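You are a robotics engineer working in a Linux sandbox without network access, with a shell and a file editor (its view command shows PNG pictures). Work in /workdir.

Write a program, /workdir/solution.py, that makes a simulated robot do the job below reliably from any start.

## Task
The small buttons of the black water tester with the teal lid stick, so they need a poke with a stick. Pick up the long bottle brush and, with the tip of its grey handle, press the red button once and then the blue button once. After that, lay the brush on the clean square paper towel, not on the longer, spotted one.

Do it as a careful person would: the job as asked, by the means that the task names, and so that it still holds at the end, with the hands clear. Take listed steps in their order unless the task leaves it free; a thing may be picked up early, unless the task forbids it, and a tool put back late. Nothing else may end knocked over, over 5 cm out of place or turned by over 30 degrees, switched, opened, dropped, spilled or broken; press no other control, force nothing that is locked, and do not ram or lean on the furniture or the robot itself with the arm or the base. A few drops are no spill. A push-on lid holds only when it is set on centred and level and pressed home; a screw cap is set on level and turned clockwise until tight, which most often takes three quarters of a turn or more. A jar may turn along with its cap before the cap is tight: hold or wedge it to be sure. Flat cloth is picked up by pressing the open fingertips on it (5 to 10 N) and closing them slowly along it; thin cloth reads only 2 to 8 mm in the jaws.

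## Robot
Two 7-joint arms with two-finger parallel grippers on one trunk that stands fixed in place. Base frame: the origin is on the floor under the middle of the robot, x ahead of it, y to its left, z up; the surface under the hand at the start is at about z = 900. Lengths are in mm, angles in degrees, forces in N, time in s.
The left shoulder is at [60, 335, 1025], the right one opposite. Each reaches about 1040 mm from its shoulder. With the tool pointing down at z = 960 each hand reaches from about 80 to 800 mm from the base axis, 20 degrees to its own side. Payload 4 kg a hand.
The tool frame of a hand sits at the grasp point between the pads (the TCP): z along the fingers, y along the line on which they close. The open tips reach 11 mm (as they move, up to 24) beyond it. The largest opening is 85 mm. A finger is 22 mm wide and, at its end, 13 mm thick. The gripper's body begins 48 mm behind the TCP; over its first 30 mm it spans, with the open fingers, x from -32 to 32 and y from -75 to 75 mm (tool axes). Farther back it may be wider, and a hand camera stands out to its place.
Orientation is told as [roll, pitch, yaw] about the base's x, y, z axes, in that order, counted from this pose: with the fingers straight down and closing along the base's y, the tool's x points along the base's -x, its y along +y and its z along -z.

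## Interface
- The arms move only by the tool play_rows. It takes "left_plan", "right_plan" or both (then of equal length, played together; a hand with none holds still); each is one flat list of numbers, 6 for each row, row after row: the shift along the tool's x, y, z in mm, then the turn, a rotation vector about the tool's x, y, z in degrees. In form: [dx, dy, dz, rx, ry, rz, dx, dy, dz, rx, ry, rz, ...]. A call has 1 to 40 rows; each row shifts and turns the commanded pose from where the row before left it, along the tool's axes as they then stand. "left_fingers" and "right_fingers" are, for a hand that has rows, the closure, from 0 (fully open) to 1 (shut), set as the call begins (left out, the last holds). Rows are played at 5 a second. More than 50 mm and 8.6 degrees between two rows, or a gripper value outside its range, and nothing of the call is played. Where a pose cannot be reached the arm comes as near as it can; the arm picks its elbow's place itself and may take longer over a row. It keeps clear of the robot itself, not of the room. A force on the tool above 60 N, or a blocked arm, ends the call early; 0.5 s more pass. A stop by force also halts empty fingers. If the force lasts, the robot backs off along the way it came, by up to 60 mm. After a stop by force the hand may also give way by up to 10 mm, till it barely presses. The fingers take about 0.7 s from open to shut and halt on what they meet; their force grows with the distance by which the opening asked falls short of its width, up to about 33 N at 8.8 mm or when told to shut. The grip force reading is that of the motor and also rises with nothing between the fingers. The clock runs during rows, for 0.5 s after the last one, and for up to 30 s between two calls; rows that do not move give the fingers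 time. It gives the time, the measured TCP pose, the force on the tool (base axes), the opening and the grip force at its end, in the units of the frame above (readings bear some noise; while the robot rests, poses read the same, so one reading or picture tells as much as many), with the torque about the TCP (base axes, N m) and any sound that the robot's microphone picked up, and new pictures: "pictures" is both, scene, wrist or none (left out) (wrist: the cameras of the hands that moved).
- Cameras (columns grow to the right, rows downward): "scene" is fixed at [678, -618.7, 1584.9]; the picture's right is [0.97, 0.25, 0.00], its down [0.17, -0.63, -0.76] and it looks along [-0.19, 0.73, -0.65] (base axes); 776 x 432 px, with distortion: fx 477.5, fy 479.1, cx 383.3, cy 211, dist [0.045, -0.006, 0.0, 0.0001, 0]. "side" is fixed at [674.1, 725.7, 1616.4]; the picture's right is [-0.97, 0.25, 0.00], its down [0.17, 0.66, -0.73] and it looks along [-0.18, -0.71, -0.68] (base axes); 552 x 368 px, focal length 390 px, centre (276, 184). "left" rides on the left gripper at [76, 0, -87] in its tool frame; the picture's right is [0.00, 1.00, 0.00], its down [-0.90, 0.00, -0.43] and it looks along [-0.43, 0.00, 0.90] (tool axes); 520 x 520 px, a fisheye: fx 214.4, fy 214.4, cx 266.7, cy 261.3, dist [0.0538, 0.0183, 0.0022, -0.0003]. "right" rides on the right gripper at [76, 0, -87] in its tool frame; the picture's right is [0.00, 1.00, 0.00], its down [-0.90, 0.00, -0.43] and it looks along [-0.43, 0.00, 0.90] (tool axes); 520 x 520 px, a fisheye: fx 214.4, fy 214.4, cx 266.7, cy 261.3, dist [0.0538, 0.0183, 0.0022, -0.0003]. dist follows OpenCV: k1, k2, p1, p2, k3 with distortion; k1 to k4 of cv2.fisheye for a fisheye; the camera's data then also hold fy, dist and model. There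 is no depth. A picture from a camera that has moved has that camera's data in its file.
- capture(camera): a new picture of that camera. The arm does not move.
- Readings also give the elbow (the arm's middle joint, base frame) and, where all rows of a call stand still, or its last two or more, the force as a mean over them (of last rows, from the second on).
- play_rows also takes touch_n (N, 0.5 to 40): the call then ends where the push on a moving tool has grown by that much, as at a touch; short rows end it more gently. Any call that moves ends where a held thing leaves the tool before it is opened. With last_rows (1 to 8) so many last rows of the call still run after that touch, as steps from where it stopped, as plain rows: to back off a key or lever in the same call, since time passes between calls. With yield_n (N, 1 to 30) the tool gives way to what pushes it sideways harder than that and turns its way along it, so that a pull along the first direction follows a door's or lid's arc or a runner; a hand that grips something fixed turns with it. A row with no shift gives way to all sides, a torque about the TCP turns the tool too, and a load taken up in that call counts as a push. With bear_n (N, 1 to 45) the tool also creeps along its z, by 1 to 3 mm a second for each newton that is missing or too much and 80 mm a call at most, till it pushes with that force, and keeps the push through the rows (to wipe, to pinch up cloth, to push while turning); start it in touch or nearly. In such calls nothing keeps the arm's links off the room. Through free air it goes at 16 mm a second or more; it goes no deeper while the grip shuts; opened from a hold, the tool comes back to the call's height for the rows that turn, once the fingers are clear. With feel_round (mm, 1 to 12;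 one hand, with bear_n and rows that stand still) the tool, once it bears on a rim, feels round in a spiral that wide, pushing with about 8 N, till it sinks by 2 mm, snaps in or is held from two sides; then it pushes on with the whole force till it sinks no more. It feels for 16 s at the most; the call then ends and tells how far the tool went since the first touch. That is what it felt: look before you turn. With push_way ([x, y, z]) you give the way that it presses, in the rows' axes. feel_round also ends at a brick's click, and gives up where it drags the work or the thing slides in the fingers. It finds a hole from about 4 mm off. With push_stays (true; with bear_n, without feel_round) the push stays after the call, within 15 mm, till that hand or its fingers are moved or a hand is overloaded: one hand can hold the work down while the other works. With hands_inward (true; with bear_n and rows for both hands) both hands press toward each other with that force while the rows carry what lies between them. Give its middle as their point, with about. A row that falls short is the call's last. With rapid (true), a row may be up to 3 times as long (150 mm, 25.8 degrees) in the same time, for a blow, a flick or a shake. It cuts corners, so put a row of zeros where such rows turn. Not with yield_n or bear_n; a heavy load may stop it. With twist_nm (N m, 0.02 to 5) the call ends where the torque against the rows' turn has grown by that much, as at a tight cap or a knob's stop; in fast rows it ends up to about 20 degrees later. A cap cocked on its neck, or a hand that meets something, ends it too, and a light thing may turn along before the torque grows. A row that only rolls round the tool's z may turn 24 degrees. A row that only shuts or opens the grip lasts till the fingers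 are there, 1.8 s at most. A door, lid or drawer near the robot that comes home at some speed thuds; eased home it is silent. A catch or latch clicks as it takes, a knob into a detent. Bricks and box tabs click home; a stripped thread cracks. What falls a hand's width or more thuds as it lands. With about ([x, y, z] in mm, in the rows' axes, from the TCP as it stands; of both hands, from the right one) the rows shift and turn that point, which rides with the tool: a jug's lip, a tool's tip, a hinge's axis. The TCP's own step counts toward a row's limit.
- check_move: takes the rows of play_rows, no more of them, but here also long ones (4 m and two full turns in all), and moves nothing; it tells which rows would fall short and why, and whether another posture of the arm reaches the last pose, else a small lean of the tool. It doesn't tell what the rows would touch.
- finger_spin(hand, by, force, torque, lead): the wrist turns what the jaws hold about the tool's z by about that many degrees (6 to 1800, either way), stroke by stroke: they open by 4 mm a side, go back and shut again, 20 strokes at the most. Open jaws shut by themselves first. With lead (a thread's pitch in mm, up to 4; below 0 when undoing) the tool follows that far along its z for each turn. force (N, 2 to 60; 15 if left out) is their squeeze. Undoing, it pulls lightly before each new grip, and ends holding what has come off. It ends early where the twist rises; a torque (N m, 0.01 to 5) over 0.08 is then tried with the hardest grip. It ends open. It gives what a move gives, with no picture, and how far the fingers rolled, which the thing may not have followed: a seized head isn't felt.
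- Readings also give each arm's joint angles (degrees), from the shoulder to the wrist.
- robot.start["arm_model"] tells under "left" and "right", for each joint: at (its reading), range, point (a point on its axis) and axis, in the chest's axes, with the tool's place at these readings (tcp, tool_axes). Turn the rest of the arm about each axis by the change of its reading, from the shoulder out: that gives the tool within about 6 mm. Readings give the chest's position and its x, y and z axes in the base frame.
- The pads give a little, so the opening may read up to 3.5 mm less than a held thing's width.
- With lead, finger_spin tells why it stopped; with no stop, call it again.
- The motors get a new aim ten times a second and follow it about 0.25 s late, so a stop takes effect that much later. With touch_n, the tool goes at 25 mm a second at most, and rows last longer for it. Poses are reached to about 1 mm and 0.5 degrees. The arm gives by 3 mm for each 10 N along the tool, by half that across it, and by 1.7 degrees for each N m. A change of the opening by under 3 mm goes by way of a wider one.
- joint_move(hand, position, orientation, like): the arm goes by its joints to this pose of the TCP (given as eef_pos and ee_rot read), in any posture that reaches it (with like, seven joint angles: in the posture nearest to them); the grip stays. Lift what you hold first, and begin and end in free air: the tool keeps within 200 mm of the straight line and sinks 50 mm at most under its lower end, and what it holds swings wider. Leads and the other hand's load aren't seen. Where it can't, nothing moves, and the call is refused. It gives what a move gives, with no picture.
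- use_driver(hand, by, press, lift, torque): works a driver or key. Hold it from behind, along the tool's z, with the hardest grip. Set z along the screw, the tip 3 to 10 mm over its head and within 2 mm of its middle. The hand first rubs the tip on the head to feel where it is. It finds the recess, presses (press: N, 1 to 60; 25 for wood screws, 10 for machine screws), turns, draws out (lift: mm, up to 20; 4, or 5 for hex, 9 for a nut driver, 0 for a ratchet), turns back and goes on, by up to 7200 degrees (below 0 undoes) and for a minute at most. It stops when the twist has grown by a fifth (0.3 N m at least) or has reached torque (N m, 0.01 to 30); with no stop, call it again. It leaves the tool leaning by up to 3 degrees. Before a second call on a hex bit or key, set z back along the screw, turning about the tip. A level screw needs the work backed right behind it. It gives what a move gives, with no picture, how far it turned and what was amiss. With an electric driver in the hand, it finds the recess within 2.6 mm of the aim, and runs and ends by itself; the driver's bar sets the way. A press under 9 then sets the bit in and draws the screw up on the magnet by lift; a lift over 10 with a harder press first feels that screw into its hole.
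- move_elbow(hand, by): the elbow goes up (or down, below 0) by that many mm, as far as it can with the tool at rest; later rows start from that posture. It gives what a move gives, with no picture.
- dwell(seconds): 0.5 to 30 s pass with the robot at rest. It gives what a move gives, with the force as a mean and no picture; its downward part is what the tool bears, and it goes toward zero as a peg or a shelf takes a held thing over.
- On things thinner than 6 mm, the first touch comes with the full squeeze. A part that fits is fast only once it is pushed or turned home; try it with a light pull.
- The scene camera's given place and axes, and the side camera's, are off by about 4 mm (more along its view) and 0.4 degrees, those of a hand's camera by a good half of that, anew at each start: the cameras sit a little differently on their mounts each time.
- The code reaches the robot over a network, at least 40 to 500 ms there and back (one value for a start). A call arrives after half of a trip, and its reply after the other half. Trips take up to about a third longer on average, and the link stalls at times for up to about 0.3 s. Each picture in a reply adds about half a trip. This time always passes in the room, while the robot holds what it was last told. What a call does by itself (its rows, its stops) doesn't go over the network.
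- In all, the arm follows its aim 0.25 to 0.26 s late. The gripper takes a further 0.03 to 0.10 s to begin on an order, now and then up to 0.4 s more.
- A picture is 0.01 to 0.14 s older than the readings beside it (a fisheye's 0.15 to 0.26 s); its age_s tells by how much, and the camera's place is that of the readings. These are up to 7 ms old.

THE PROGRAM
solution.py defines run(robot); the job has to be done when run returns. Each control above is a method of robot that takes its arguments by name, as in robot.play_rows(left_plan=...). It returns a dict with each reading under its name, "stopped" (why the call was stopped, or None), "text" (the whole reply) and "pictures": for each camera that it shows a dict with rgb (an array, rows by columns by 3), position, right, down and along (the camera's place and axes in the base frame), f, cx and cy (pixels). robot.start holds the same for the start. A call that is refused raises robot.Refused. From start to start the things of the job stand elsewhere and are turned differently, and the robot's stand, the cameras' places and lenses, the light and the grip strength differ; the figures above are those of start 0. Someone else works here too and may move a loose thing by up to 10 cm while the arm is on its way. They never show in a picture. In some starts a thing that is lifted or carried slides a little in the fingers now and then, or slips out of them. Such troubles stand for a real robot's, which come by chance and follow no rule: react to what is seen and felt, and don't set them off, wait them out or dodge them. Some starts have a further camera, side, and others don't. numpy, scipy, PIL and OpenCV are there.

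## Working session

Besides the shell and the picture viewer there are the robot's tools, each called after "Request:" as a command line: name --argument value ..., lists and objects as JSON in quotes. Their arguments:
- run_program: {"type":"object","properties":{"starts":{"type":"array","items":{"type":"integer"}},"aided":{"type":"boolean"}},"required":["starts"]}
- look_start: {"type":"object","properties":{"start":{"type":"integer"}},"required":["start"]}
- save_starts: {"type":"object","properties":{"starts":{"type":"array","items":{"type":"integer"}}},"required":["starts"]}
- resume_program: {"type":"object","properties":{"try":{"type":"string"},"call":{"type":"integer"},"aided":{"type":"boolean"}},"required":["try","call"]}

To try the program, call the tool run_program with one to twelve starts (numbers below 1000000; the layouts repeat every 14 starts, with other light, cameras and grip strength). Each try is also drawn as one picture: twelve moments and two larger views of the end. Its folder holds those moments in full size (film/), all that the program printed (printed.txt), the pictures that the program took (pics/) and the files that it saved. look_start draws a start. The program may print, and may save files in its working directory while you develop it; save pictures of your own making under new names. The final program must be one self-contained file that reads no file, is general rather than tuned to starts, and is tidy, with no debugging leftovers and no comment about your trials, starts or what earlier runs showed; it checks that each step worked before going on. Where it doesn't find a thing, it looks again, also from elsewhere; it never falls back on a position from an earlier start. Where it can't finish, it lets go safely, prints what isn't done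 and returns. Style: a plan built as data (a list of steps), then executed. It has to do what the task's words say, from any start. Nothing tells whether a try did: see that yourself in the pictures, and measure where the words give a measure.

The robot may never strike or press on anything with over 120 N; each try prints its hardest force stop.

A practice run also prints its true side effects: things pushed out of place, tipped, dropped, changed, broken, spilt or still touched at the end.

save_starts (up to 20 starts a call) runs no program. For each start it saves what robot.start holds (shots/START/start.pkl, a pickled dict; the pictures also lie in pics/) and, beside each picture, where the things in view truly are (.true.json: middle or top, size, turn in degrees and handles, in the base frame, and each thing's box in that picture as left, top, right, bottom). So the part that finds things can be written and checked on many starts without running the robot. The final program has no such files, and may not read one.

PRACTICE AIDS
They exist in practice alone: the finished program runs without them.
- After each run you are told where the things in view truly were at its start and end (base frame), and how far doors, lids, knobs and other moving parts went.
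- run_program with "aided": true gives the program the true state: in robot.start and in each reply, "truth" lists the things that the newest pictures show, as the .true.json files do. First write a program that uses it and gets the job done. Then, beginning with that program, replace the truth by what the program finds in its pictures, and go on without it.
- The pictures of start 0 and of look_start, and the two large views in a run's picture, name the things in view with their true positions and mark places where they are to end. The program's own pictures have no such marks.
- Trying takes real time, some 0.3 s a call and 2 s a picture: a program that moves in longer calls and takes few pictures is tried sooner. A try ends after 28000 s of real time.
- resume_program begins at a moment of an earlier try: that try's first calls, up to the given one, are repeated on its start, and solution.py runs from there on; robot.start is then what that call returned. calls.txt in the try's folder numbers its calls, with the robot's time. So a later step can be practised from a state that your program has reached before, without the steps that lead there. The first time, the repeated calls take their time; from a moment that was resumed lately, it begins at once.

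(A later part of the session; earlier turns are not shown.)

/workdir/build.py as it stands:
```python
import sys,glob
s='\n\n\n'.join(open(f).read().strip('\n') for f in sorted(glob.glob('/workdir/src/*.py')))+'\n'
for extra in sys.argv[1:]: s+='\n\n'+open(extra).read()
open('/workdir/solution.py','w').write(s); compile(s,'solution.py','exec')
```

Request:
run_program --starts '[108,206,303,304,310,301,307,302]' --aided true

```text
start 108: the program ran to its end; ended at 96 s after 55 calls; force stops 0; side effects: none; picture: runs/055_start108/film.png
truly, at the start (base frame, mm): bottle brush middle [410.0, 12.0, 932.0], turned -84.0 degrees; power button middle [780.0, 55.0, 966.0], slid to -0.0 (shut 0.0, open 3.0); zero button middle [780.0, 98.0, 966.0], slid to -0.0 (shut 0.0, open 3.0); spare paper towel middle [450.0, 350.0, 900.0]; chlorine comparator middle [628.0, 454.0, 947.0], turned -96.0 degrees; yellow dropper cap middle [740.0, 340.0, 971.0], turned -85.0 degrees; yellow dropper cap middle [740.0, 410.0, 971.0], turned -82.0 degrees; dpd dye dropper middle [740.0, 340.0, 940.0], turned -85.0 degrees; dpd buffer dropper middle [740.0, 410.0, 940.0], turned -82.0 degrees; red dropper cap middle [740.0, 480.0, 971.0], turned -79.0 degrees; phenol red dropper middle [740.0, 480.0, 940.0], turned -79.0 degrees; blue dropper cap middle [850.0, 340.0, 971.0], turned -94.0 degrees; blue dropper cap middle [850.0, 410.0, 971.0], turned -91.0 degrees; edta titrant dropper middle [850.0, 340.0, 940.0], turned -94.0 degrees
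truly, at the end (base frame, mm): bottle brush middle [450.0, 348.0, 933.0], turned -46.0 degrees; power button middle [780.0, 55.0, 966.0], slid to -0.0 (shut 0.0, open 3.0); zero button middle [780.0, 98.0, 966.0], slid to -0.0 (shut 0.0, open 3.0); spare paper towel middle [450.0, 350.0, 900.0]; chlorine tablet middle [695.0, -280.0, 911.0], turned -90.0 degrees; chlorine comparator middle [628.0, 454.0, 947.0], turned -96.0 degrees; tablet tub middle [723.0, -280.0, 930.0], turned -90.0 degrees; chlorine tablet middle [723.0, -252.0, 911.0], turned -90.0 degrees; yellow dropper cap middle [740.0, 340.0, 971.0], turned -85.0 degrees
truly, parts that move: power button slides from 0 (shut) to 3 (open) mm: -0 at the start, -0 to 3 on the way, -0 at the end; zero button slides from 0 (shut) to 3 (open) mm: -0 at the start, -0 to 3 on the way, -0 at the end; read button slides from 0 (shut) to 3 (open) mm: -0 at the start, -0 to -0 on the way, -0 at the end; photometer lid turns from 0 (shut) to 88 (open) degrees: -0 at the start, -0 to -0 on the way, -0 at the end; left test bench cupboard door turns from 0 (shut) to 94 (open) degrees: 0 at the start, 0 to 0 on the way, 0 at the end
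Done: both buttons are pressed and the brush lies on the clean towel.

start 206: the program ran to its end; ended at 103 s after 57 calls; force stops 0; side effects: none; picture: runs/055_start206/film.png
truly, at the start (base frame, mm): bottle brush middle [410.0, 12.0, 932.0], turned -84.0 degrees; power button middle [780.0, 55.0, 966.0], slid to -0.0 (shut 0.0, open 3.0); zero button middle [780.0, 98.0, 966.0], slid to -0.0 (shut 0.0, open 3.0); spare paper towel middle [450.0, 350.0, 900.0]
truly, at the end (base frame, mm): bottle brush middle [451.0, 351.0, 933.0], turned -46.0 degrees; power button middle [780.0, 55.0, 966.0], slid to -0.0 (shut 0.0, open 3.0); zero button middle [780.0, 98.0, 966.0], slid to -0.0 (shut 0.0, open 3.0); spare paper towel middle [450.0, 350.0, 900.0]; chlorine comparator middle [628.0, 454.0, 947.0], turned -96.0 degrees; tablet tub middle [723.0, -280.0, 930.0], turned -90.0 degrees; chlorine tablet middle [723.0, -252.0, 911.0], turned -90.0 degrees; yellow dropper cap middle [740.0, 340.0, 971.0], turned -85.0 degrees
truly, parts that move: power button slides from 0 (shut) to 3 (open) mm: -0 at the start, -0 to 3 on the way, -0 at the end; zero button slides from 0 (shut) to 3 (open) mm: -0 at the start, -0 to 3 on the way, -0 at the end; read button slides from 0 (shut) to 3 (open) mm: -0 at the start, -0 to -0 on the way, -0 at the end; photometer lid turns from 0 (shut) to 88 (open) degrees: -0 at the start, -0 to -0 on the way, -0 at the end; left test bench cupboard door turns from 0 (shut) to 94 (open) degrees: 0 at the start, 0 to 0 on the way, 0 at the end
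Done: both buttons are pressed and the brush lies on the clean towel.

start 303: the program ran to its end; ended at 148 s after 74 calls; force stops 0; side effects: none; picture: runs/055_start303/film.png
truly, at the start (base frame, mm): bottle brush middle [469.0, -58.0, 932.0], turned 102.0 degrees; power button middle [780.0, 105.0, 966.0], slid to -0.0 (shut 0.0, open 3.0); zero button middle [780.0, 148.0, 966.0], slid to -0.0 (shut 0.0, open 3.0); spare paper towel middle [450.0, 400.0, 900.0]; chlorine comparator middle [628.0, 504.0, 947.0], turned -96.0 degrees; yellow dropper cap middle [740.0, 390.0, 971.0], turned -85.0 degrees; chlorine tablet middle [617.0, -202.0, 911.0], turned -90.0 degrees; tablet tub middle [617.0, -230.0, 930.0], turned -90.0 degrees; pool thermometer middle [637.0, -100.0, 907.0], turned -70.0 degrees; yellow dropper cap middle [740.0, 460.0, 971.0], turned -82.0 degrees; dpd dye dropper middle [740.0, 390.0, 940.0], turned -85.0 degrees; chlorine tablet middle [617.0, -258.0, 911.0], turned -90.0 degrees; chlorine tablet middle [645.0, -230.0, 911.0], turned -90.0 degrees; dpd buffer dropper middle [740.0, 460.0, 940.0], turned -82.0 degrees; red dropper cap middle [740.0, 530.0, 971.0], turned -79.0 degrees; phenol red dropper middle [740.0, 530.0, 940.0], turned -79.0 degrees
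truly, at the end (base frame, mm): bottle brush middle [451.0, 396.0, 933.0], turned -50.0 degrees; power button middle [780.0, 105.0, 966.0], slid to -0.0 (shut 0.0, open 3.0); zero button middle [780.0, 148.0, 966.0], slid to -0.0 (shut 0.0, open 3.0); spare paper towel middle [450.0, 400.0, 900.0]; chlorine tablet middle [589.0, -230.0, 911.0], turned -90.0 degrees; tablet tub middle [617.0, -230.0, 930.0], turned -90.0 degrees; chlorine tablet middle [617.0, -202.0, 911.0], turned -90.0 degrees; chlorine tablet middle [617.0, -258.0, 911.0], turned -90.0 degrees; chlorine tablet middle [645.0, -230.0, 911.0], turned -90.0 degrees; pool thermometer middle [637.0, -100.0, 907.0], turned -70.0 degrees; spare sample bottle cap middle [757.0, -220.0, 1023.0], turned -84.0 degrees; spare sample bottle middle [757.0, -220.0, 964.0], turned -84.0 degrees
truly, parts that move: power button slides from 0 (shut) to 3 (open) mm: -0 at the start, -0 to 3 on the way, -0 at the end; zero button slides from 0 (shut) to 3 (open) mm: -0 at the start, -0 to 3 on the way, -0 at the end; read button slides from 0 (shut) to 3 (open) mm: -0 at the start, -0 to -0 on the way, -0 at the end; photometer lid turns from 0 (shut) to 88 (open) degrees: -0 at the start, -0 to -0 on the way, -0 at the end; left test bench cupboard door turns from 0 (shut) to 94 (open) degrees: 0 at the start, 0 to 0 on the way, 0 at the end
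Setback: the brush is not where it was seen.
Done: both buttons are pressed and the brush lies on the clean towel.

start 304: the program ran to its end; ended at 110 s after 63 calls; force stops 0; side effects: none; picture: runs/055_start304/film.png
truly, at the start (base frame, mm): bottle brush middle [410.0, 12.0, 932.0], turned -84.0 degrees; power button middle [780.0, 55.0, 966.0], slid to -0.0 (shut 0.0, open 3.0); zero button middle [780.0, 98.0, 966.0], slid to -0.0 (shut 0.0, open 3.0); spare paper towel middle [450.0, 350.0, 900.0]; chlorine tablet middle [695.0, -280.0, 911.0], turned -90.0 degrees; pool thermometer middle [743.0, -150.0, 907.0], turned -70.0 degrees; chlorine tablet middle [723.0, -252.0, 911.0], turned -90.0 degrees; tablet tub middle [723.0, -280.0, 930.0], turned -90.0 degrees; read button middle [780.0, 5.0, 966.0], slid to -0.0 (shut 0.0, open 3.0); chlorine comparator middle [628.0, 454.0, 947.0], turned -96.0 degrees; chlorine tablet middle [723.0, -308.0, 911.0], turned -90.0 degrees; yellow dropper cap middle [740.0, 340.0, 971.0], turned -85.0 degrees; chlorine tablet middle [751.0, -280.0, 911.0], turned -90.0 degrees; top right test bench drawer middle [651.0, -163.0, 769.0], slid to 0.0 (shut 0.0, open 655.0); dpd dye dropper middle [740.0, 340.0, 940.0], turned -85.0 degrees; yellow dropper cap middle [740.0, 410.0, 971.0], turned -82.0 degrees
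truly, at the end (base frame, mm): bottle brush middle [449.0, 353.0, 933.0], turned -47.0 degrees; power button middle [780.0, 55.0, 966.0], slid to -0.0 (shut 0.0, open 3.0); zero button middle [780.0, 98.0, 966.0], slid to -0.0 (shut 0.0, open 3.0); spare paper towel middle [450.0, 350.0, 900.0]; chlorine tablet middle [695.0, -280.0, 911.0], turned -90.0 degrees; chlorine comparator middle [628.0, 454.0, 947.0], turned -96.0 degrees; tablet tub middle [723.0, -280.0, 930.0], turned -90.0 degrees; chlorine tablet middle [723.0, -252.0, 911.0], turned -90.0 degrees; yellow dropper cap middle [740.0, 340.0, 971.0], turned -85.0 degrees
truly, parts that move: power button slides from 0 (shut) to 3 (open) mm: -0 at the start, -0 to 3 on the way, -0 at the end; zero button slides from 0 (shut) to 3 (open) mm: -0 at the start, -0 to 3 on the way, -0 at the end; read button slides from 0 (shut) to 3 (open) mm: -0 at the start, -0 to -0 on the way, -0 at the end; top right test bench drawer slides from 0 (shut) to 655 (open) mm: 0 at the start, 0 to 0 on the way, 0 at the end; photometer lid turns from 0 (shut) to 88 (open) degrees: -0 at the start, -0 to -0 on the way, -0 at the end; left test bench cupboard door turns from 0 (shut) to 94 (open) degrees: 0 at the start, 0 to 0 on the way, 0 at the end
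Done: both buttons are pressed and the brush lies on the clean towel.

start 310: the program ran to its end; ended at 201 s after 104 calls; force stops 0; side effects: none; picture: runs/055_start310/film.png
truly, at the start (base frame, mm): bottle brush middle [568.0, -117.0, 932.0], turned 83.0 degrees; power button middle [880.0, 55.0, 966.0], slid to -0.0 (shut 0.0, open 3.0); zero button middle [880.0, 98.0, 966.0], slid to -0.0 (shut 0.0, open 3.0); spare paper towel middle [550.0, 350.0, 900.0]; pool thermometer middle [780.0, -203.0, 907.0], turned -70.0 degrees; tablet tub middle [760.0, -333.0, 930.0], turned -90.0 degrees
truly, at the end (base frame, mm): bottle brush middle [549.0, 352.0, 933.0], turned -47.0 degrees; power button middle [880.0, 55.0, 966.0], slid to -0.0 (shut 0.0, open 3.0); zero button middle [880.0, 98.0, 966.0], slid to -0.0 (shut 0.0, open 3.0); spare paper towel middle [550.0, 350.0, 900.0]
truly, parts that move: power button slides from 0 (shut) to 3 (open) mm: -0 at the start, -0 to 3 on the way, -0 at the end; zero button slides from 0 (shut) to 3 (open) mm: -0 at the start, -0 to 3 on the way, -0 at the end; top right test bench drawer slides from 0 (shut) to 655 (open) mm: 0 at the start, 0 to 0 on the way, 0 at the end; read button slides from 0 (shut) to 3 (open) mm: -0 at the start, -0 to -0 on the way, -0 at the end; second right test bench drawer slides from 0 (shut) to 655 (open) mm: 0 at the start, 0 to 0 on the way, 0 at the end; photometer lid turns from 0 (shut) to 88 (open) degrees: -0 at the start, -0 to -0 on the way, -0 at the end; left test bench cupboard door turns from 0 (shut) to 94 (open) degrees: 0 at the start, 0 to 0 on the way, 0 at the end
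Setback: the brush is not where it was seen.
Done: both buttons are pressed and the brush lies on the clean towel.

start 301: the program ran to its end; ended at 113 s after 59 calls; force stops 0; side effects: none; picture: runs/055_start301/film.png
truly, at the start (base frame, mm): bottle brush middle [543.0, 133.0, 932.0], turned 173.0 degrees; power button middle [830.0, 55.0, 966.0], slid to -0.0 (shut 0.0, open 3.0); zero button middle [830.0, 98.0, 966.0], slid to -0.0 (shut 0.0, open 3.0); spare paper towel middle [500.0, 350.0, 900.0]; pool thermometer middle [730.0, -178.0, 907.0], turned -70.0 degrees; chlorine comparator middle [678.0, 454.0, 947.0], turned -96.0 degrees; chlorine tablet middle [710.0, -280.0, 911.0], turned -90.0 degrees; read button middle [830.0, 5.0, 966.0], slid to -0.0 (shut 0.0, open 3.0); chlorine tablet middle [682.0, -308.0, 911.0], turned -90.0 degrees; tablet tub middle [710.0, -308.0, 930.0], turned -90.0 degrees
truly, at the end (base frame, mm): bottle brush middle [503.0, 347.0, 933.0], turned -46.0 degrees; power button middle [830.0, 55.0, 966.0], slid to -0.0 (shut 0.0, open 3.0); zero button middle [830.0, 98.0, 966.0], slid to -0.0 (shut 0.0, open 3.0); spare paper towel middle [500.0, 350.0, 900.0]; chlorine tablet middle [682.0, -308.0, 911.0], turned -90.0 degrees; chlorine tablet middle [710.0, -280.0, 911.0], turned -90.0 degrees; tablet tub middle [710.0, -308.0, 930.0], turned -90.0 degrees; pool thermometer middle [730.0, -178.0, 907.0], turned -70.0 degrees; chlorine tablet middle [710.0, -336.0, 911.0], turned -90.0 degrees
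truly, parts that move: power button slides from 0 (shut) to 3 (open) mm: -0 at the start, -0 to 3 on the way, -0 at the end; zero button slides from 0 (shut) to 3 (open) mm: -0 at the start, -0 to 3 on the way, -0 at the end; read button slides from 0 (shut) to 3 (open) mm: -0 at the start, -0 to -0 on the way, -0 at the end; photometer lid turns from 0 (shut) to 88 (open) degrees: -0 at the start, -0 to -0 on the way, -0 at the end; left test bench cupboard door turns from 0 (shut) to 94 (open) degrees: 0 at the start, 0 to 0 on the way, 0 at the end
Done: both buttons are pressed and the brush lies on the clean towel.

start 307: the program ran to its end; ended at 156 s after 79 calls; force stops 0; side effects: none; picture: runs/055_start307/film.png
truly, at the start (base frame, mm): bottle brush middle [583.0, -4.0, 932.0], turned -168.0 degrees; power button middle [830.0, 105.0, 966.0], slid to -0.0 (shut 0.0, open 3.0); zero button middle [830.0, 148.0, 966.0], slid to -0.0 (shut 0.0, open 3.0); spare paper towel middle [500.0, 400.0, 900.0]
truly, at the end (base frame, mm): bottle brush middle [507.0, 399.0, 928.0], turned -53.0 degrees; power button middle [830.0, 105.0, 966.0], slid to -0.0 (shut 0.0, open 3.0); zero button middle [830.0, 148.0, 966.0], slid to -0.0 (shut 0.0, open 3.0); spare paper towel middle [501.0, 401.0, 900.0]; tablet tub middle [710.0, -268.0, 930.0], turned -90.0 degrees; chlorine tablet middle [710.0, -240.0, 911.0], turned -90.0 degrees; chlorine tablet middle [710.0, -296.0, 911.0], turned -90.0 degrees; pool thermometer middle [730.0, -138.0, 907.0], turned -70.0 degrees
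truly, parts that move: power button slides from 0 (shut) to 3 (open) mm: -0 at the start, -0 to 3 on the way, -0 at the end; zero button slides from 0 (shut) to 3 (open) mm: -0 at the start, -0 to 3 on the way, -0 at the end; read button slides from 0 (shut) to 3 (open) mm: -0 at the start, -0 to -0 on the way, -0 at the end; photometer lid turns from 0 (shut) to 88 (open) degrees: -0 at the start, -0 to -0 on the way, -0 at the end; left test bench cupboard door turns from 0 (shut) to 94 (open) degrees: 0 at the start, 0 to 0 on the way, 0 at the end
Setback: the brush slipped out of the fingers.
Done: both buttons are pressed and the brush lies on the clean towel.

start 302: the program ran to its end; ended at 111 s after 55 calls; force stops 0; side effects: none; picture: runs/055_start302/film.png
truly, at the start (base frame, mm): bottle brush middle [570.0, 185.0, 932.0], turned 11.0 degrees; power button middle [880.0, 105.0, 966.0], slid to -0.0 (shut 0.0, open 3.0); zero button middle [880.0, 148.0, 966.0], slid to -0.0 (shut 0.0, open 3.0); spare paper towel middle [550.0, 400.0, 900.0]; chlorine tablet middle [732.0, -188.0, 911.0], turned -90.0 degrees
truly, at the end (base frame, mm): bottle brush middle [554.0, 401.0, 933.0], turned -47.0 degrees; power button middle [880.0, 105.0, 966.0], slid to -0.0 (shut 0.0, open 3.0); zero button middle [880.0, 148.0, 966.0], slid to -0.0 (shut 0.0, open 3.0); spare paper towel middle [551.0, 399.0, 900.0]; chlorine tablet middle [732.0, -188.0, 911.0], turned -90.0 degrees
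truly, parts that move: power button slides from 0 (shut) to 3 (open) mm: -0 at the start, -0 to 3 on the way, -0 at the end; zero button slides from 0 (shut) to 3 (open) mm: -0 at the start, -0 to 3 on the way, -0 at the end; read button slides from 0 (shut) to 3 (open) mm: -0 at the start, -0 to -0 on the way, -0 at the end; photometer lid turns from 0 (shut) to 88 (open) degrees: -0 at the start, -0 to -0 on the way, -0 at the end; top right test bench drawer slides from 0 (shut) to 655 (open) mm: 0 at the start, 0 to 0 on the way, 0 at the end; right test bench cupboard door turns from 0 (shut) to 94 (open) degrees: 0 at the start, 0 to 0 on the way, 0 at the end; left test bench cupboard door turns from 0 (shut) to 94 (open) degrees: 0 at the start, 0 to 0 on the way, 0 at the end
Done: both buttons are pressed and the brush lies on the clean towel.
```

```bash
cd /workdir && for f in runs/055_*/dev.txt; do echo $f; grep -h -B2 "click" $f | grep -v "^--" | cut -c1-170; done; grep -h "fit_held" runs/055_*/dev.txt | awk '{print $4}' | sort | head -5;  grep -h "display_text" runs/055_*/dev.txt | awk '{printf "%s ", $4}'
```

```text
runs/055_start108/dev.txt
[56.9] press.aim play_ l n=3 p=[ 778   60 1042] F=[-0.7, 0.0, -0.7] w=24.0 q=[ -2  42 -15  79 -72  31 102] e=[ 340  347 1338]  
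    #13 fit_held score 0.89 tip [780.6  57.3 969.7] hd -52 shift [-0.4  0.5  0.6] 0.1 ERR [-0.7  1.   0.4] 0.4 (0.7s)
[58.8] press play_ l n=3 p=[ 779   59 1034] F=[-1.3, 0.6, 20.2] w=24.0 q=[ -4  43 -18  80 -76  29 108] e=[ 344  356 1332] click 
[64.3] press.aim play_ l n=3 p=[ 778  102 1041] F=[0.0, -0.1, -0.2] w=24.0 q=[ -7  42 -15  80 -73  36 104] e=[ 338  368 1340]  
    #16 fit_held score 0.89 tip [779.3  99.6 969.9] hd -50 shift [ 0.1 -0.1  0.4] 0.0 ERR [-1.5  0.9  0.4] 0.5 (0.7s)
[66.3] press play_ l n=3 p=[ 779  100 1034] F=[-1.7, 0.1, 20.5] w=24.0 q=[ -8  43 -17  81 -76  34 109] e=[ 340  375 1335] click 
runs/055_start206/dev.txt
[59.2] press.aim play_ l n=3 p=[ 776   58 1044] F=[0.3, 0.2, -0.1] w=24.3 q=[ -2  41 -14  80 -74  31 102] e=[ 336  343 1342]  
    #13 fit_held score 0.89 tip [778.4  54.3 969.9] hd -47 shift [-0.7  0.9  0.6] 0.4 ERR [-0.9  2.1 -0.4] 0.8 (0.9s)
[61.4] press play_ l n=3 p=[ 778   55 1037] F=[0.5, 0.2, 19.7] w=24.3 q=[ -3  43 -17  81 -78  29 109] e=[ 345  353 1335] click 
[69.5] press.aim play_ l n=2 p=[ 776  101 1042] F=[0.3, 1.1, -0.5] w=24.3 q=[-10  43 -19  84 -84  34 117] e=[ 337  384 1333]  
    #17 fit_held score 0.86 tip [779.6  96.4 969. ] hd -48 shift [-0.   0.  -0.3] 0.1 ERR [0.3 1.1 0.6] 0.8 (1.1s)
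[71.9] press play_ l n=3 p=[ 778   98 1036] F=[-1.1, -0.3, 20.4] w=24.3 q=[-11  44 -20  84 -88  34 123] e=[ 344  392 1330] click 
runs/055_start301/dev.txt
[67.5] press.aim play_ l n=3 p=[ 828   58 1048] F=[0.6, 0.4, -1.0] w=24.0 q=[  6  47   0  66 -73  41  93] e=[ 364  303 1312]  
    #13 fit_held score 0.90 tip [829.7  55.9 969.9] hd -50 shift [-0.8  1.  -0. ] 0.4 ERR [-0.7  0.6 -0.5] 0.2 (0.9s)
[69.8] press play_ l n=3 p=[ 828   57 1041] F=[0.2, -0.4, 17.2] w=24.0 q=[  4  48  -3  68 -76  39  98] e=[ 369  310 1311] click 
[78.2] press.aim play_ l n=2 p=[ 827  102 1048] F=[0.6, -0.8, -1.4] w=24.0 q=[ -1  47  -5  69 -77  42 102] e=[ 368  341 1312]  
    #17 fit_held score 0.91 tip [830.2  98.1 970.7] hd -51 shift [ 0.2 -0.2  1.2] 0.1 ERR [ 0.8 -0.1  0.3] 0.3 (0.8s)
[80.5] press play_ l n=3 p=[ 828  100 1040] F=[-0.9, -0.7, 17.7] w=24.0 q=[ -2  48  -6  70 -80  42 107] e=[ 371  346 1308] click 
runs/055_start302/dev.txt
[61.8] press.aim play_ l n=3 p=[ 878  110 1041] F=[0.7, 0.2, -1.4] w=24.2 q=[ -8  57 -23  50 -42  40  77] e=[ 404  386 1260]  
    #13 fit_held score 0.86 tip [881.  105.8 969.4] hd -51 shift [ 0.3 -0.3 -0. ] 0.1 ERR [-0.4 -0.5  0. ] 0.8 (0.6s)
[64.1] press play_ l n=3 p=[ 879  109 1034] F=[-0.8, 0.7, 17.2] w=24.2 q=[ -9  57 -26  52 -43  37  81] e=[ 408  391 1255] click 
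[71.2] press.aim play_ l n=3 p=[ 878  154 1039] F=[0.3, -0.8, -1.9] w=24.2 q=[-11  56 -18  53 -57  44  90] e=[ 401  403 1259]  
    #16 fit_held score 0.92 tip [882.2 149.1 969.9] hd -50 shift [ 0.4 -0.5  0.7] 0.2 ERR [-0.1  0.3  1.6] 0.4 (0.8s)
[73.7] press play_ l n=3 p=[ 879  153 1032] F=[-1.8, 0.1, 17.5] w=24.2 q=[-12  57 -20  55 -58  42  94] e=[ 407  406 1256] click 
runs/055_start303/dev.txt
[101.9] press.aim play_ l n=2 p=[ 776  109 1040] F=[0.6, -0.2, -0.5] w=24.2 q=[ -8  42 -16  80 -71  37 104] e=[ 339  378 1337]  
    #20 fit_held score 0.93 tip [780.4 104.1 969.7] hd -52 shift [ 0.2 -0.2  0.1] 0.1 ERR [-1.  -0.2  0.4] 1.4 (0.6s)
[104.2] press play_ l n=3 p=[ 777  107 1033] F=[-0.4, -0.9, 22.1] w=24.2 q=[-10  43 -18  81 -75  35 110] e=[ 344  385 1332] click 
[110.5] press.aim play_ l n=3 p=[ 776  152 1039] F=[-1.1, -0.4, -0.7] w=24.2 q=[-14  43 -17  81 -75  40 111] e=[ 331  405 1335]  
    #23 fit_held score 0.89 tip [781.  146.5 970.7] hd -54 shift [ 0.8 -0.9  0.5] 0.5 ERR [-1.3 -1.3  1.4] 1.3 (0.9s)
[113.0] press play_ l n=3 p=[ 778  149 1032] F=[1.1, -0.2, 21.1] w=24.2 q=[-15  44 -19  82 -78  39 117] e=[ 342  411 1327] click 
runs/055_start304/dev.txt
[64.1] press.aim play_ l n=2 p=[ 775   61 1039] F=[0.4, -0.3, -0.4] w=24.9 q=[ -5  42 -20  79 -69  29 101] e=[ 342  360 1341]  
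    #15 fit_held score 0.84 tip [778.7  56.1 970.7] hd -50 shift [ 0.1 -0.1  0.5] 0.2 ERR [-1.1  0.3  1.3] 1.3 (0.8s)
[66.3] press play_ l n=3 p=[ 777   58 1031] F=[0.9, -0.7, 20.4] w=24.3 q=[ -7  44 -24  81 -74  27 108] e=[ 349  372 1327] click 
[76.5] press.aim play_ l n=2 p=[ 775  104 1037] F=[1.0, 0.2, -0.9] w=24.3 q=[ -2  41  -4  83 -87  42 115] e=[ 340  343 1340]  
    #20 fit_held score 0.82 tip [779.3  98.1 970.3] hd -50 shift [-0.   0.   1.2] 0.0 ERR [-1.   0.4  0.8] 1.0 (0.8s)
[78.7] press play_ l n=3 p=[ 776  102 1030] F=[-0.4, 0.2, 19.4] w=24.3 q=[ -3  43  -6  84 -91  42 121] e=[ 346  348 1336] click 
runs/055_start307/dev.txt
[110.5] press.aim play_ l n=3 p=[ 829  106 1046] F=[0.4, 0.1, -0.7] w=21.1 q=[ -8  49 -18  65 -60  38  93] e=[ 371  382 1305]  
    #20 fit_held score 0.92 tip [830.4 104.3 969.4] hd -52 shift [ 0.7 -0.9 -1.2] 0.2 ERR [ 2.9  0.5 -0.3] 3.7 (0.8s)
[112.9] press play_ l n=3 p=[ 830  105 1039] F=[0.0, -0.6, 18.0] w=20.3 q=[-10  50 -21  67 -62  36  97] e=[ 374  391 1294] click 
[119.2] press.aim play_ l n=3 p=[ 830  148 1047] F=[1.2, -0.2, -0.2] w=20.3 q=[-14  50 -21  67 -63  40  99] e=[ 365  410 1299]  
    #23 fit_held score 0.91 tip [830.8 146.6 970.9] hd -52 shift [-0.  0. -1.] 0.1 ERR [ 4.3  1.3 -1. ] 4.6 (0.9s)
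[121.6] press play_ l n=3 p=[ 829  147 1039] F=[-0.4, -1.0, 19.8] w=20.3 q=[-15  51 -23  69 -65  38 104] e=[ 371  420 1293] click 
runs/055_start310/dev.txt
[151.3] press.aim play_ l n=2 p=[ 877   59 1039] F=[-0.4, -0.5, 0.4] w=24.3 q=[ -1  56 -17  50 -48  38  78] e=[ 407  341 1261]  
    #27 fit_held score 0.88 tip [880.1  55.9 970.1] hd -52 shift [-0.1  0.2 -0.3] 0.0 ERR [-1.2  1.6  2.7] 0.6 (0.6s)
[153.5] press play_ l n=3 p=[ 878   59 1034] F=[-2.9, -0.3, 18.1] w=24.3 q=[ -2  57 -18  52 -52  36  82] e=[ 408  348 1256] click 
[164.6] press.aim play_ l n=2 p=[ 876  103 1039] F=[0.7, 0.4, 0.6] w=24.3 q=[ -6  56 -19  53 -51  39  83] e=[ 400  370 1265]  
    #32 fit_held score 0.88 tip [879.7  99.4 971.3] hd -52 shift [-0.1  0.1  0.4] 0.2 ERR [-1.6  1.1  2.9] 0.5 (0.6s)
[166.8] press play_ l n=3 p=[ 877  103 1033] F=[-2.2, 1.1, 18.5] w=24.3 q=[ -7  56 -21  54 -52  38  86] e=[ 407  380 1261] click 
0.79
0.80
0.82
0.84
0.84
0 425 397 270 0 651 660 430 0 674 672 439 0 592 595 418 0 659 676 475 0 905 903 647 0 731 719 513 0 833 870 657 
```

```bash
cd /workdir && cut -c1-190 runs/055_start307/dev.txt | sed -n '15,200p'
```

```text
[34.5] take_brush.pick_up play_ l n=5 p=[ 635    3 1052] F=[1.2, 0.1, 0.1] w=85.2 q=[ 28  44 -20  44  26  83 128] e=[ 319  199 1328]  
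    #8 fit_lying score 0.75 tip [744.8  24.  908.7] hd -170 shift [3.7 2.3 0. ] 0.5 ERR [-1.8 -3.4  0.3] 1.5 (0.3s)
[36.8] take_brush.pick_up play_ l n=5 p=[662   8 981] F=[-0.6, -0.2, -0.2] w=63.2 q=[ 26  48 -19  49  27  75 127] e=[ 346  199 1304]  
    #9 fit_lying score 0.79 tip [745.6  24.8 908.7] hd -169 shift [0.9 0.8 0. ] 0.5 ERR [-1.  -2.6  0.3] 1.0 (0.4s)
[40.3] take_brush.pick_up play_ l n=4 p=[675  10 928] F=[-0.2, -0.3, -0.2] w=63.2 q=[ 25  51 -18  53  28  68 126] e=[ 360  193 1289]  
    #10 fit_lying score 0.73 tip [744.8  24.  908.7] hd -170 shift [-0.9 -0.8  0. ] 0.5 ERR [-1.8 -3.4  0.3] 1.5 (0.4s)
[43.0] take_brush.pick_up play_ l n=5 p=[675  10 929] F=[-0.3, -0.7, 0.0] w=24.0 q=[ 25  51 -18  53  28  68 126] e=[ 360  196 1291]  
[44.5] take_brush.pick_up play_ l n=4 p=[674  11 959] F=[1.1, 0.1, -0.1] w=24.0 q=[ 25  50 -19  50  28  72 127] e=[ 353  198 1294]  
[46.7] take_brush play_ l n=20 p=[ 649  132 1003] F=[-0.6, -1.0, -0.6] w=0.1 q=[ 14  38 -19  63  24  71 126] e=[ 313  275 1356]  stopped in row 8 (left hand): the held thing left the tool; t
>>> Setback: the brush slipped out of the fingers.
[49.2] let_go play_ l n=5 p=[ 649  132 1004] F=[0.2, 0.5, 0.1] w=47.2 q=[ 14  38 -19  63  24  71 126] e=[ 312  274 1356]  
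[50.9] let_go play_ l n=5 p=[ 600  150 1111] F=[0.1, 0.1, 0.5] w=47.2 q=[ 13  29 -21  60  22  84 129] e=[ 260  291 1392]  
[52.0] let_go play_ r n=2 p=[ 328 -479 1199] F=[-0.4, 1.2, -0.7] w=85.0 q=[ 54 -49  58  95   7  82  50] e=[-117 -592 1307]  
[60.9] survey joint l n=0 p=[ 370  200 1170] F=[-0.4, -0.1, 1.0] w=47.6 q=[  7 -16 -21 103   9  66 -30] e=[ -60  353 1428]  
[62.0] survey play_ l n=2 p=[ 370  201 1170] F=[0.3, -0.8, -0.7] w=85.2 q=[  7 -17 -21 104   9  65 -30] e=[ -62  352 1425]  
[65.9] survey joint r n=0 p=[ 370 -200 1170] F=[0.5, 0.8, 0.2] w=85.0 q=[ 21 -18  -5 106   4  63 -12] e=[ -61 -382 1425]  
[67.0] survey play_ r n=2 p=[ 371 -200 1170] F=[-0.4, 0.3, 0.3] w=85.0 q=[ 21 -18  -4 105   4  63 -11] e=[ -55 -380 1426]  
    #14 find_tester score 0.00 at [832. 101. 969.] hd 1.0 ERR [ 2. -4.  0.] (1.8s)
    #14 find_towel score 0.89 at [504.1 396.2 900. ] hd -3.0 ERR [ 4.1 -3.8  0. ] (0.4s)
    #14 spot_brush score 2.33 tip [742.7  81.9 908.7] hd -160 ERR [-4.8 -4.   1.5] 3.4 (1.6s)
[74.3] take_brush play_ r n=9 p=[ 328 -478 1202] F=[0.0, 0.6, -0.4] w=85.0 q=[ 54 -48  58  95   7  82  51] e=[-118 -585 1308]  
    check every row is in reach
[79.2] take_brush.pick_up play_ l n=20 p=[ 606   64 1066] F=[-0.1, 0.4, -0.1] w=85.2 q=[ 25  42 -16  43  20  94 105] e=[ 316  218 1336]  
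[80.7] take_brush.pick_up play_ l n=4 p=[ 643   44 1051] F=[-0.1, -0.5, 1.5] w=85.2 q=[ 25  43 -18  46  26  84 121] e=[ 319  212 1336]  
    #15 fit_lying score 0.66 tip [746.8  82.1 908.7] hd -161 shift [4.2 0.3 0. ] 1.0 ERR [-0.6 -3.7  1.5] 4.1 (0.3s)
[82.9] take_brush.pick_up play_ l n=5 p=[664  56 981] F=[-0.1, 0.3, -0.1] w=63.1 q=[ 22  46 -18  54  27  74 121] e=[ 340  221 1319]  
    #16 fit_lying score 0.70 tip [746.8  82.1 908.7] hd -161 shift [0. 0. 0.] 0.0 ERR [-0.6 -3.7  1.5] 4.1 (0.3s)
[86.5] take_brush.pick_up play_ l n=4 p=[679  56 927] F=[0.4, -0.4, 0.0] w=63.1 q=[ 22  49 -18  56  28  67 120] e=[ 359  218 1299]  
    #17 fit_lying score 0.75 tip [747.   81.6 908.7] hd -162 shift [ 0.2 -0.6  0. ] 0.5 ERR [-0.4 -4.3  1.5] 4.6 (0.4s)
[89.4] take_brush.pick_up play_ l n=5 p=[679  56 927] F=[0.0, -0.2, 0.5] w=21.1 q=[ 22  49 -18  56  28  67 120] e=[ 359  218 1299]  
[90.9] take_brush.pick_up play_ l n=4 p=[679  57 958] F=[0.0, -0.5, -0.9] w=21.1 q=[ 22  48 -18  52  28  72 121] e=[ 349  221 1306]  
[95.6] take_brush play_ l n=20 p=[ 510  190 1003] F=[-0.4, -0.1, -0.3] w=21.1 q=[17 24  0 84  0 72 37] e=[ 228  285 1410]  
[98.4] face_tester play_ l n=10 p=[ 570  258 1014] F=[-0.3, -0.7, -0.5] w=21.1 q=[-55  34 -45 114 -67  39 128] e=[ 189  522 1376]  
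[102.5] face_tester play_ r n=17 p=[ 717  -34 1051] F=[-0.4, -0.1, 0.4] w=85.0 q=[153 -50 117 106   0 -21  46] e=[ 351 -461 1297]  
    #18 find_tester score 0.00 at [829.4 104.7 969. ] hd -1.8 ERR [-0.6 -0.3  0. ] (0.2s)
[104.8] face_tester play_ l n=6 p=[ 721  168 1079] F=[-0.7, -0.5, 0.2] w=21.1 q=[-28  37 -36  88 -57  34  99] e=[ 278  454 1366]  
[106.8] press.aim play_ l n=6 p=[ 827  108 1072] F=[0.1, 0.2, -1.6] w=21.1 q=[-11  48 -25  63 -47  38  82] e=[ 364  395 1306]  
    #19 fit_held score 0.94 tip [826.2 107.8 996.8] hd -51 shift [-2.2  2.7 -0.7] 1.1 ERR [2.1 1.  0.9] 3.1 (0.8s)
    #19 display_text lit 0 (0.0s)
[109.2] press move_ l n=0 p=[ 826  108 1073] F=[-0.4, -0.1, -0.5] w=21.1 q=[ -6  47 -15  63 -57  42  86] e=[ 361  368 1316]  
[110.5] press.aim play_ l n=3 p=[ 829  106 1046] F=[0.4, 0.1, -0.7] w=21.1 q=[ -8  49 -18  65 -60  38  93] e=[ 371  382 1305]  
    #20 fit_held score 0.92 tip [830.4 104.3 969.4] hd -52 shift [ 0.7 -0.9 -1.2] 0.2 ERR [ 2.9  0.5 -0.3] 3.7 (0.8s)
[112.9] press play_ l n=3 p=[ 830  105 1039] F=[0.0, -0.6, 18.0] w=20.3 q=[-10  50 -21  67 -62  36  97] e=[ 374  391 1294] click 
[114.2] press play_ l n=3 p=[ 829  106 1061] F=[-0.4, -0.4, -0.7] w=20.3 q=[ -8  48 -18  64 -58  40  90] e=[ 369  377 1306]  
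    #21 display_text lit 731 (0.1s)
[115.8] press.aim play_ l n=3 p=[ 830  151 1075] F=[0.3, 0.7, -0.4] w=20.3 q=[-12  48 -17  62 -57  44  89] e=[ 360  399 1309]  
    #22 fit_held score 0.89 tip [829.4 151.8 999.2] hd -52 shift [-2.1  2.7  1.2] 2.6 ERR [ 4.3  1.6 -0. ] 4.6 (0.7s)
    #22 display_text lit 719 (0.0s)
[117.8] press move_ l n=0 p=[ 830  151 1075] F=[0.3, 0.2, -0.7] w=20.3 q=[-12  48 -17  62 -57  44  89] e=[ 360  399 1309]  
[119.2] press.aim play_ l n=3 p=[ 830  148 1047] F=[1.2, -0.2, -0.2] w=20.3 q=[-14  50 -21  67 -63  40  99] e=[ 365  410 1299]  
    #23 fit_held score 0.91 tip [830.8 146.6 970.9] hd -52 shift [-0.  0. -1.] 0.1 ERR [ 4.3  1.3 -1. ] 4.6 (0.9s)
[121.6] press play_ l n=3 p=[ 829  147 1039] F=[-0.4, -1.0, 19.8] w=20.3 q=[-15  51 -23  69 -65  38 104] e=[ 371  420 1293] click 
[122.8] press play_ l n=3 p=[ 829  149 1061] F=[-0.1, 0.1, -1.0] w=20.3 q=[-14  49 -20  66 -61  41  96] e=[ 367  410 1305]  
    #24 display_text lit 513 (0.1s)
[125.7] lay_on_towel play_ l n=9 p=[ 580  274 1018] F=[0.2, -0.4, -0.3] w=20.3 q=[-46  33 -28 110 -71  53 133] e=[ 215  498 1375]  
[128.4] lay_on_towel play_ l n=10 p=[ 440  469 1002] F=[-0.3, -0.1, -0.6] w=20.2 q=[-24  16  -5  96   1  68  67] e=[ 165  382 1430]  
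[131.4] lay_on_towel play_ r n=11 p=[ 366  102 1103] F=[0.0, 1.6, 0.5] w=85.0 q=[142  -7  88 122 -20   4  29] e=[ 103 -348 1446]  
    #25 find_towel score 0.90 at [499.7 399.9 900. ] hd -3.0 ERR [-0.3 -0.1  0. ] (0.4s)
[133.3] lay_on_towel.set_down play_ l n=3 p=[440 467 961] F=[-0.5, 0.8, -0.5] w=20.2 q=[-14  22  -3  96  13  68  54] e=[ 215  376 1413]  
[137.1] lay_on_towel.set_down play_ l n=16 p=[440 465 928] F=[-0.2, 0.5, 1.7] w=20.2 q=[-14  25  -3 100  13  63  52] e=[ 226  375 1409]  stopped in row 16 (left hand): the force on the tool 
[139.0] lay_on_towel.set_down play_ l n=5 p=[440 465 928] F=[-0.1, 0.0, 0.1] w=47.5 q=[-14  25  -3 100  13  63  52] e=[ 227  376 1406]  
[141.3] lay_on_towel.set_down play_ l n=8 p=[ 352  433 1113] F=[-0.9, -0.5, 0.8] w=47.5 q=[-13   4  -4  92  11  91  56] e=[  83  340 1447]  
[147.5] check_towel joint r n=0 p=[ 370 -200 1170] F=[-0.2, -0.2, -0.3] w=85.0 q=[ 22 -18  -4 106   4  63 -12] e=[ -60 -384 1426]  
[148.6] check_towel play_ r n=2 p=[ 370 -200 1169] F=[0.6, 0.8, 0.9] w=85.0 q=[ 22 -18  -4 106   5  63 -12] e=[ -59 -383 1424]  
[153.9] check_towel joint l n=0 p=[ 369  200 1170] F=[-0.4, -1.4, -0.9] w=47.5 q=[  7 -17 -21 104   9  66 -30] e=[ -63  349 1428]  
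[154.9] check_towel play_ l n=2 p=[ 371  200 1170] F=[-0.6, -0.3, 0.7] w=85.2 q=[  7 -17 -21 103   9  66 -30] e=[ -62  348 1426]  
    #29 spot_brush score 1.44 tip [395.5 511.2 908.7] hd -50 ERR [ 9.9 -4.7 -0.1] 6.3 (1.4s)
    #29 find_towel score 0.61 at [503.4 399.5 900. ] hd -3.0 ERR [ 2.4 -1.5  0. ] (0.2s)
>>> Done: both buttons are pressed and the brush lies on the clean towel.
```

```bash
cd /workdir && rm -rf runs/055_*/pics; python build.py && cp -r src src_bak7 && awk 'length>120' solution.py | wc -l && python -m pyflakes solution.py; tail -30 solution.py
```

```text
0
GOALS = {"red": "press the red button",
         "blue": "press the blue button",
         "towel": "lay the brush on the clean towel"}

PLAN = [
    Step("towel", Job.survey),
    Step("towel", Job.take_brush),
    Step("blue", Job.face_tester),
    Step("red", Job.press, ("red",)),
    Step("blue", Job.press, ("blue",)),
    Step("towel", Job.lay_on_towel),
    Step("towel", Job.check_towel),
]


def run(robot):
    job = Job(robot)
    for _ in range(ATTEMPTS):
        try:
            for step in PLAN:
                if step.goal not in job.done:
                    step.action(job, *step.arguments)
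            print("Done: both buttons are pressed and the brush lies on the clean towel.")
            if job.clicks > len(BUTTONS):
                print("There were more clicks than buttons: one may have been pressed twice.")
            return
        except (Setback, robot.Refused) as setback:
            print(f"Setback: {setback}.")
            job.let_go()
    print("Not done: " + "; ".join(text for goal, text in GOALS.items() if goal not in job.done) + ".")
python3.13: No module named pyflakes
```

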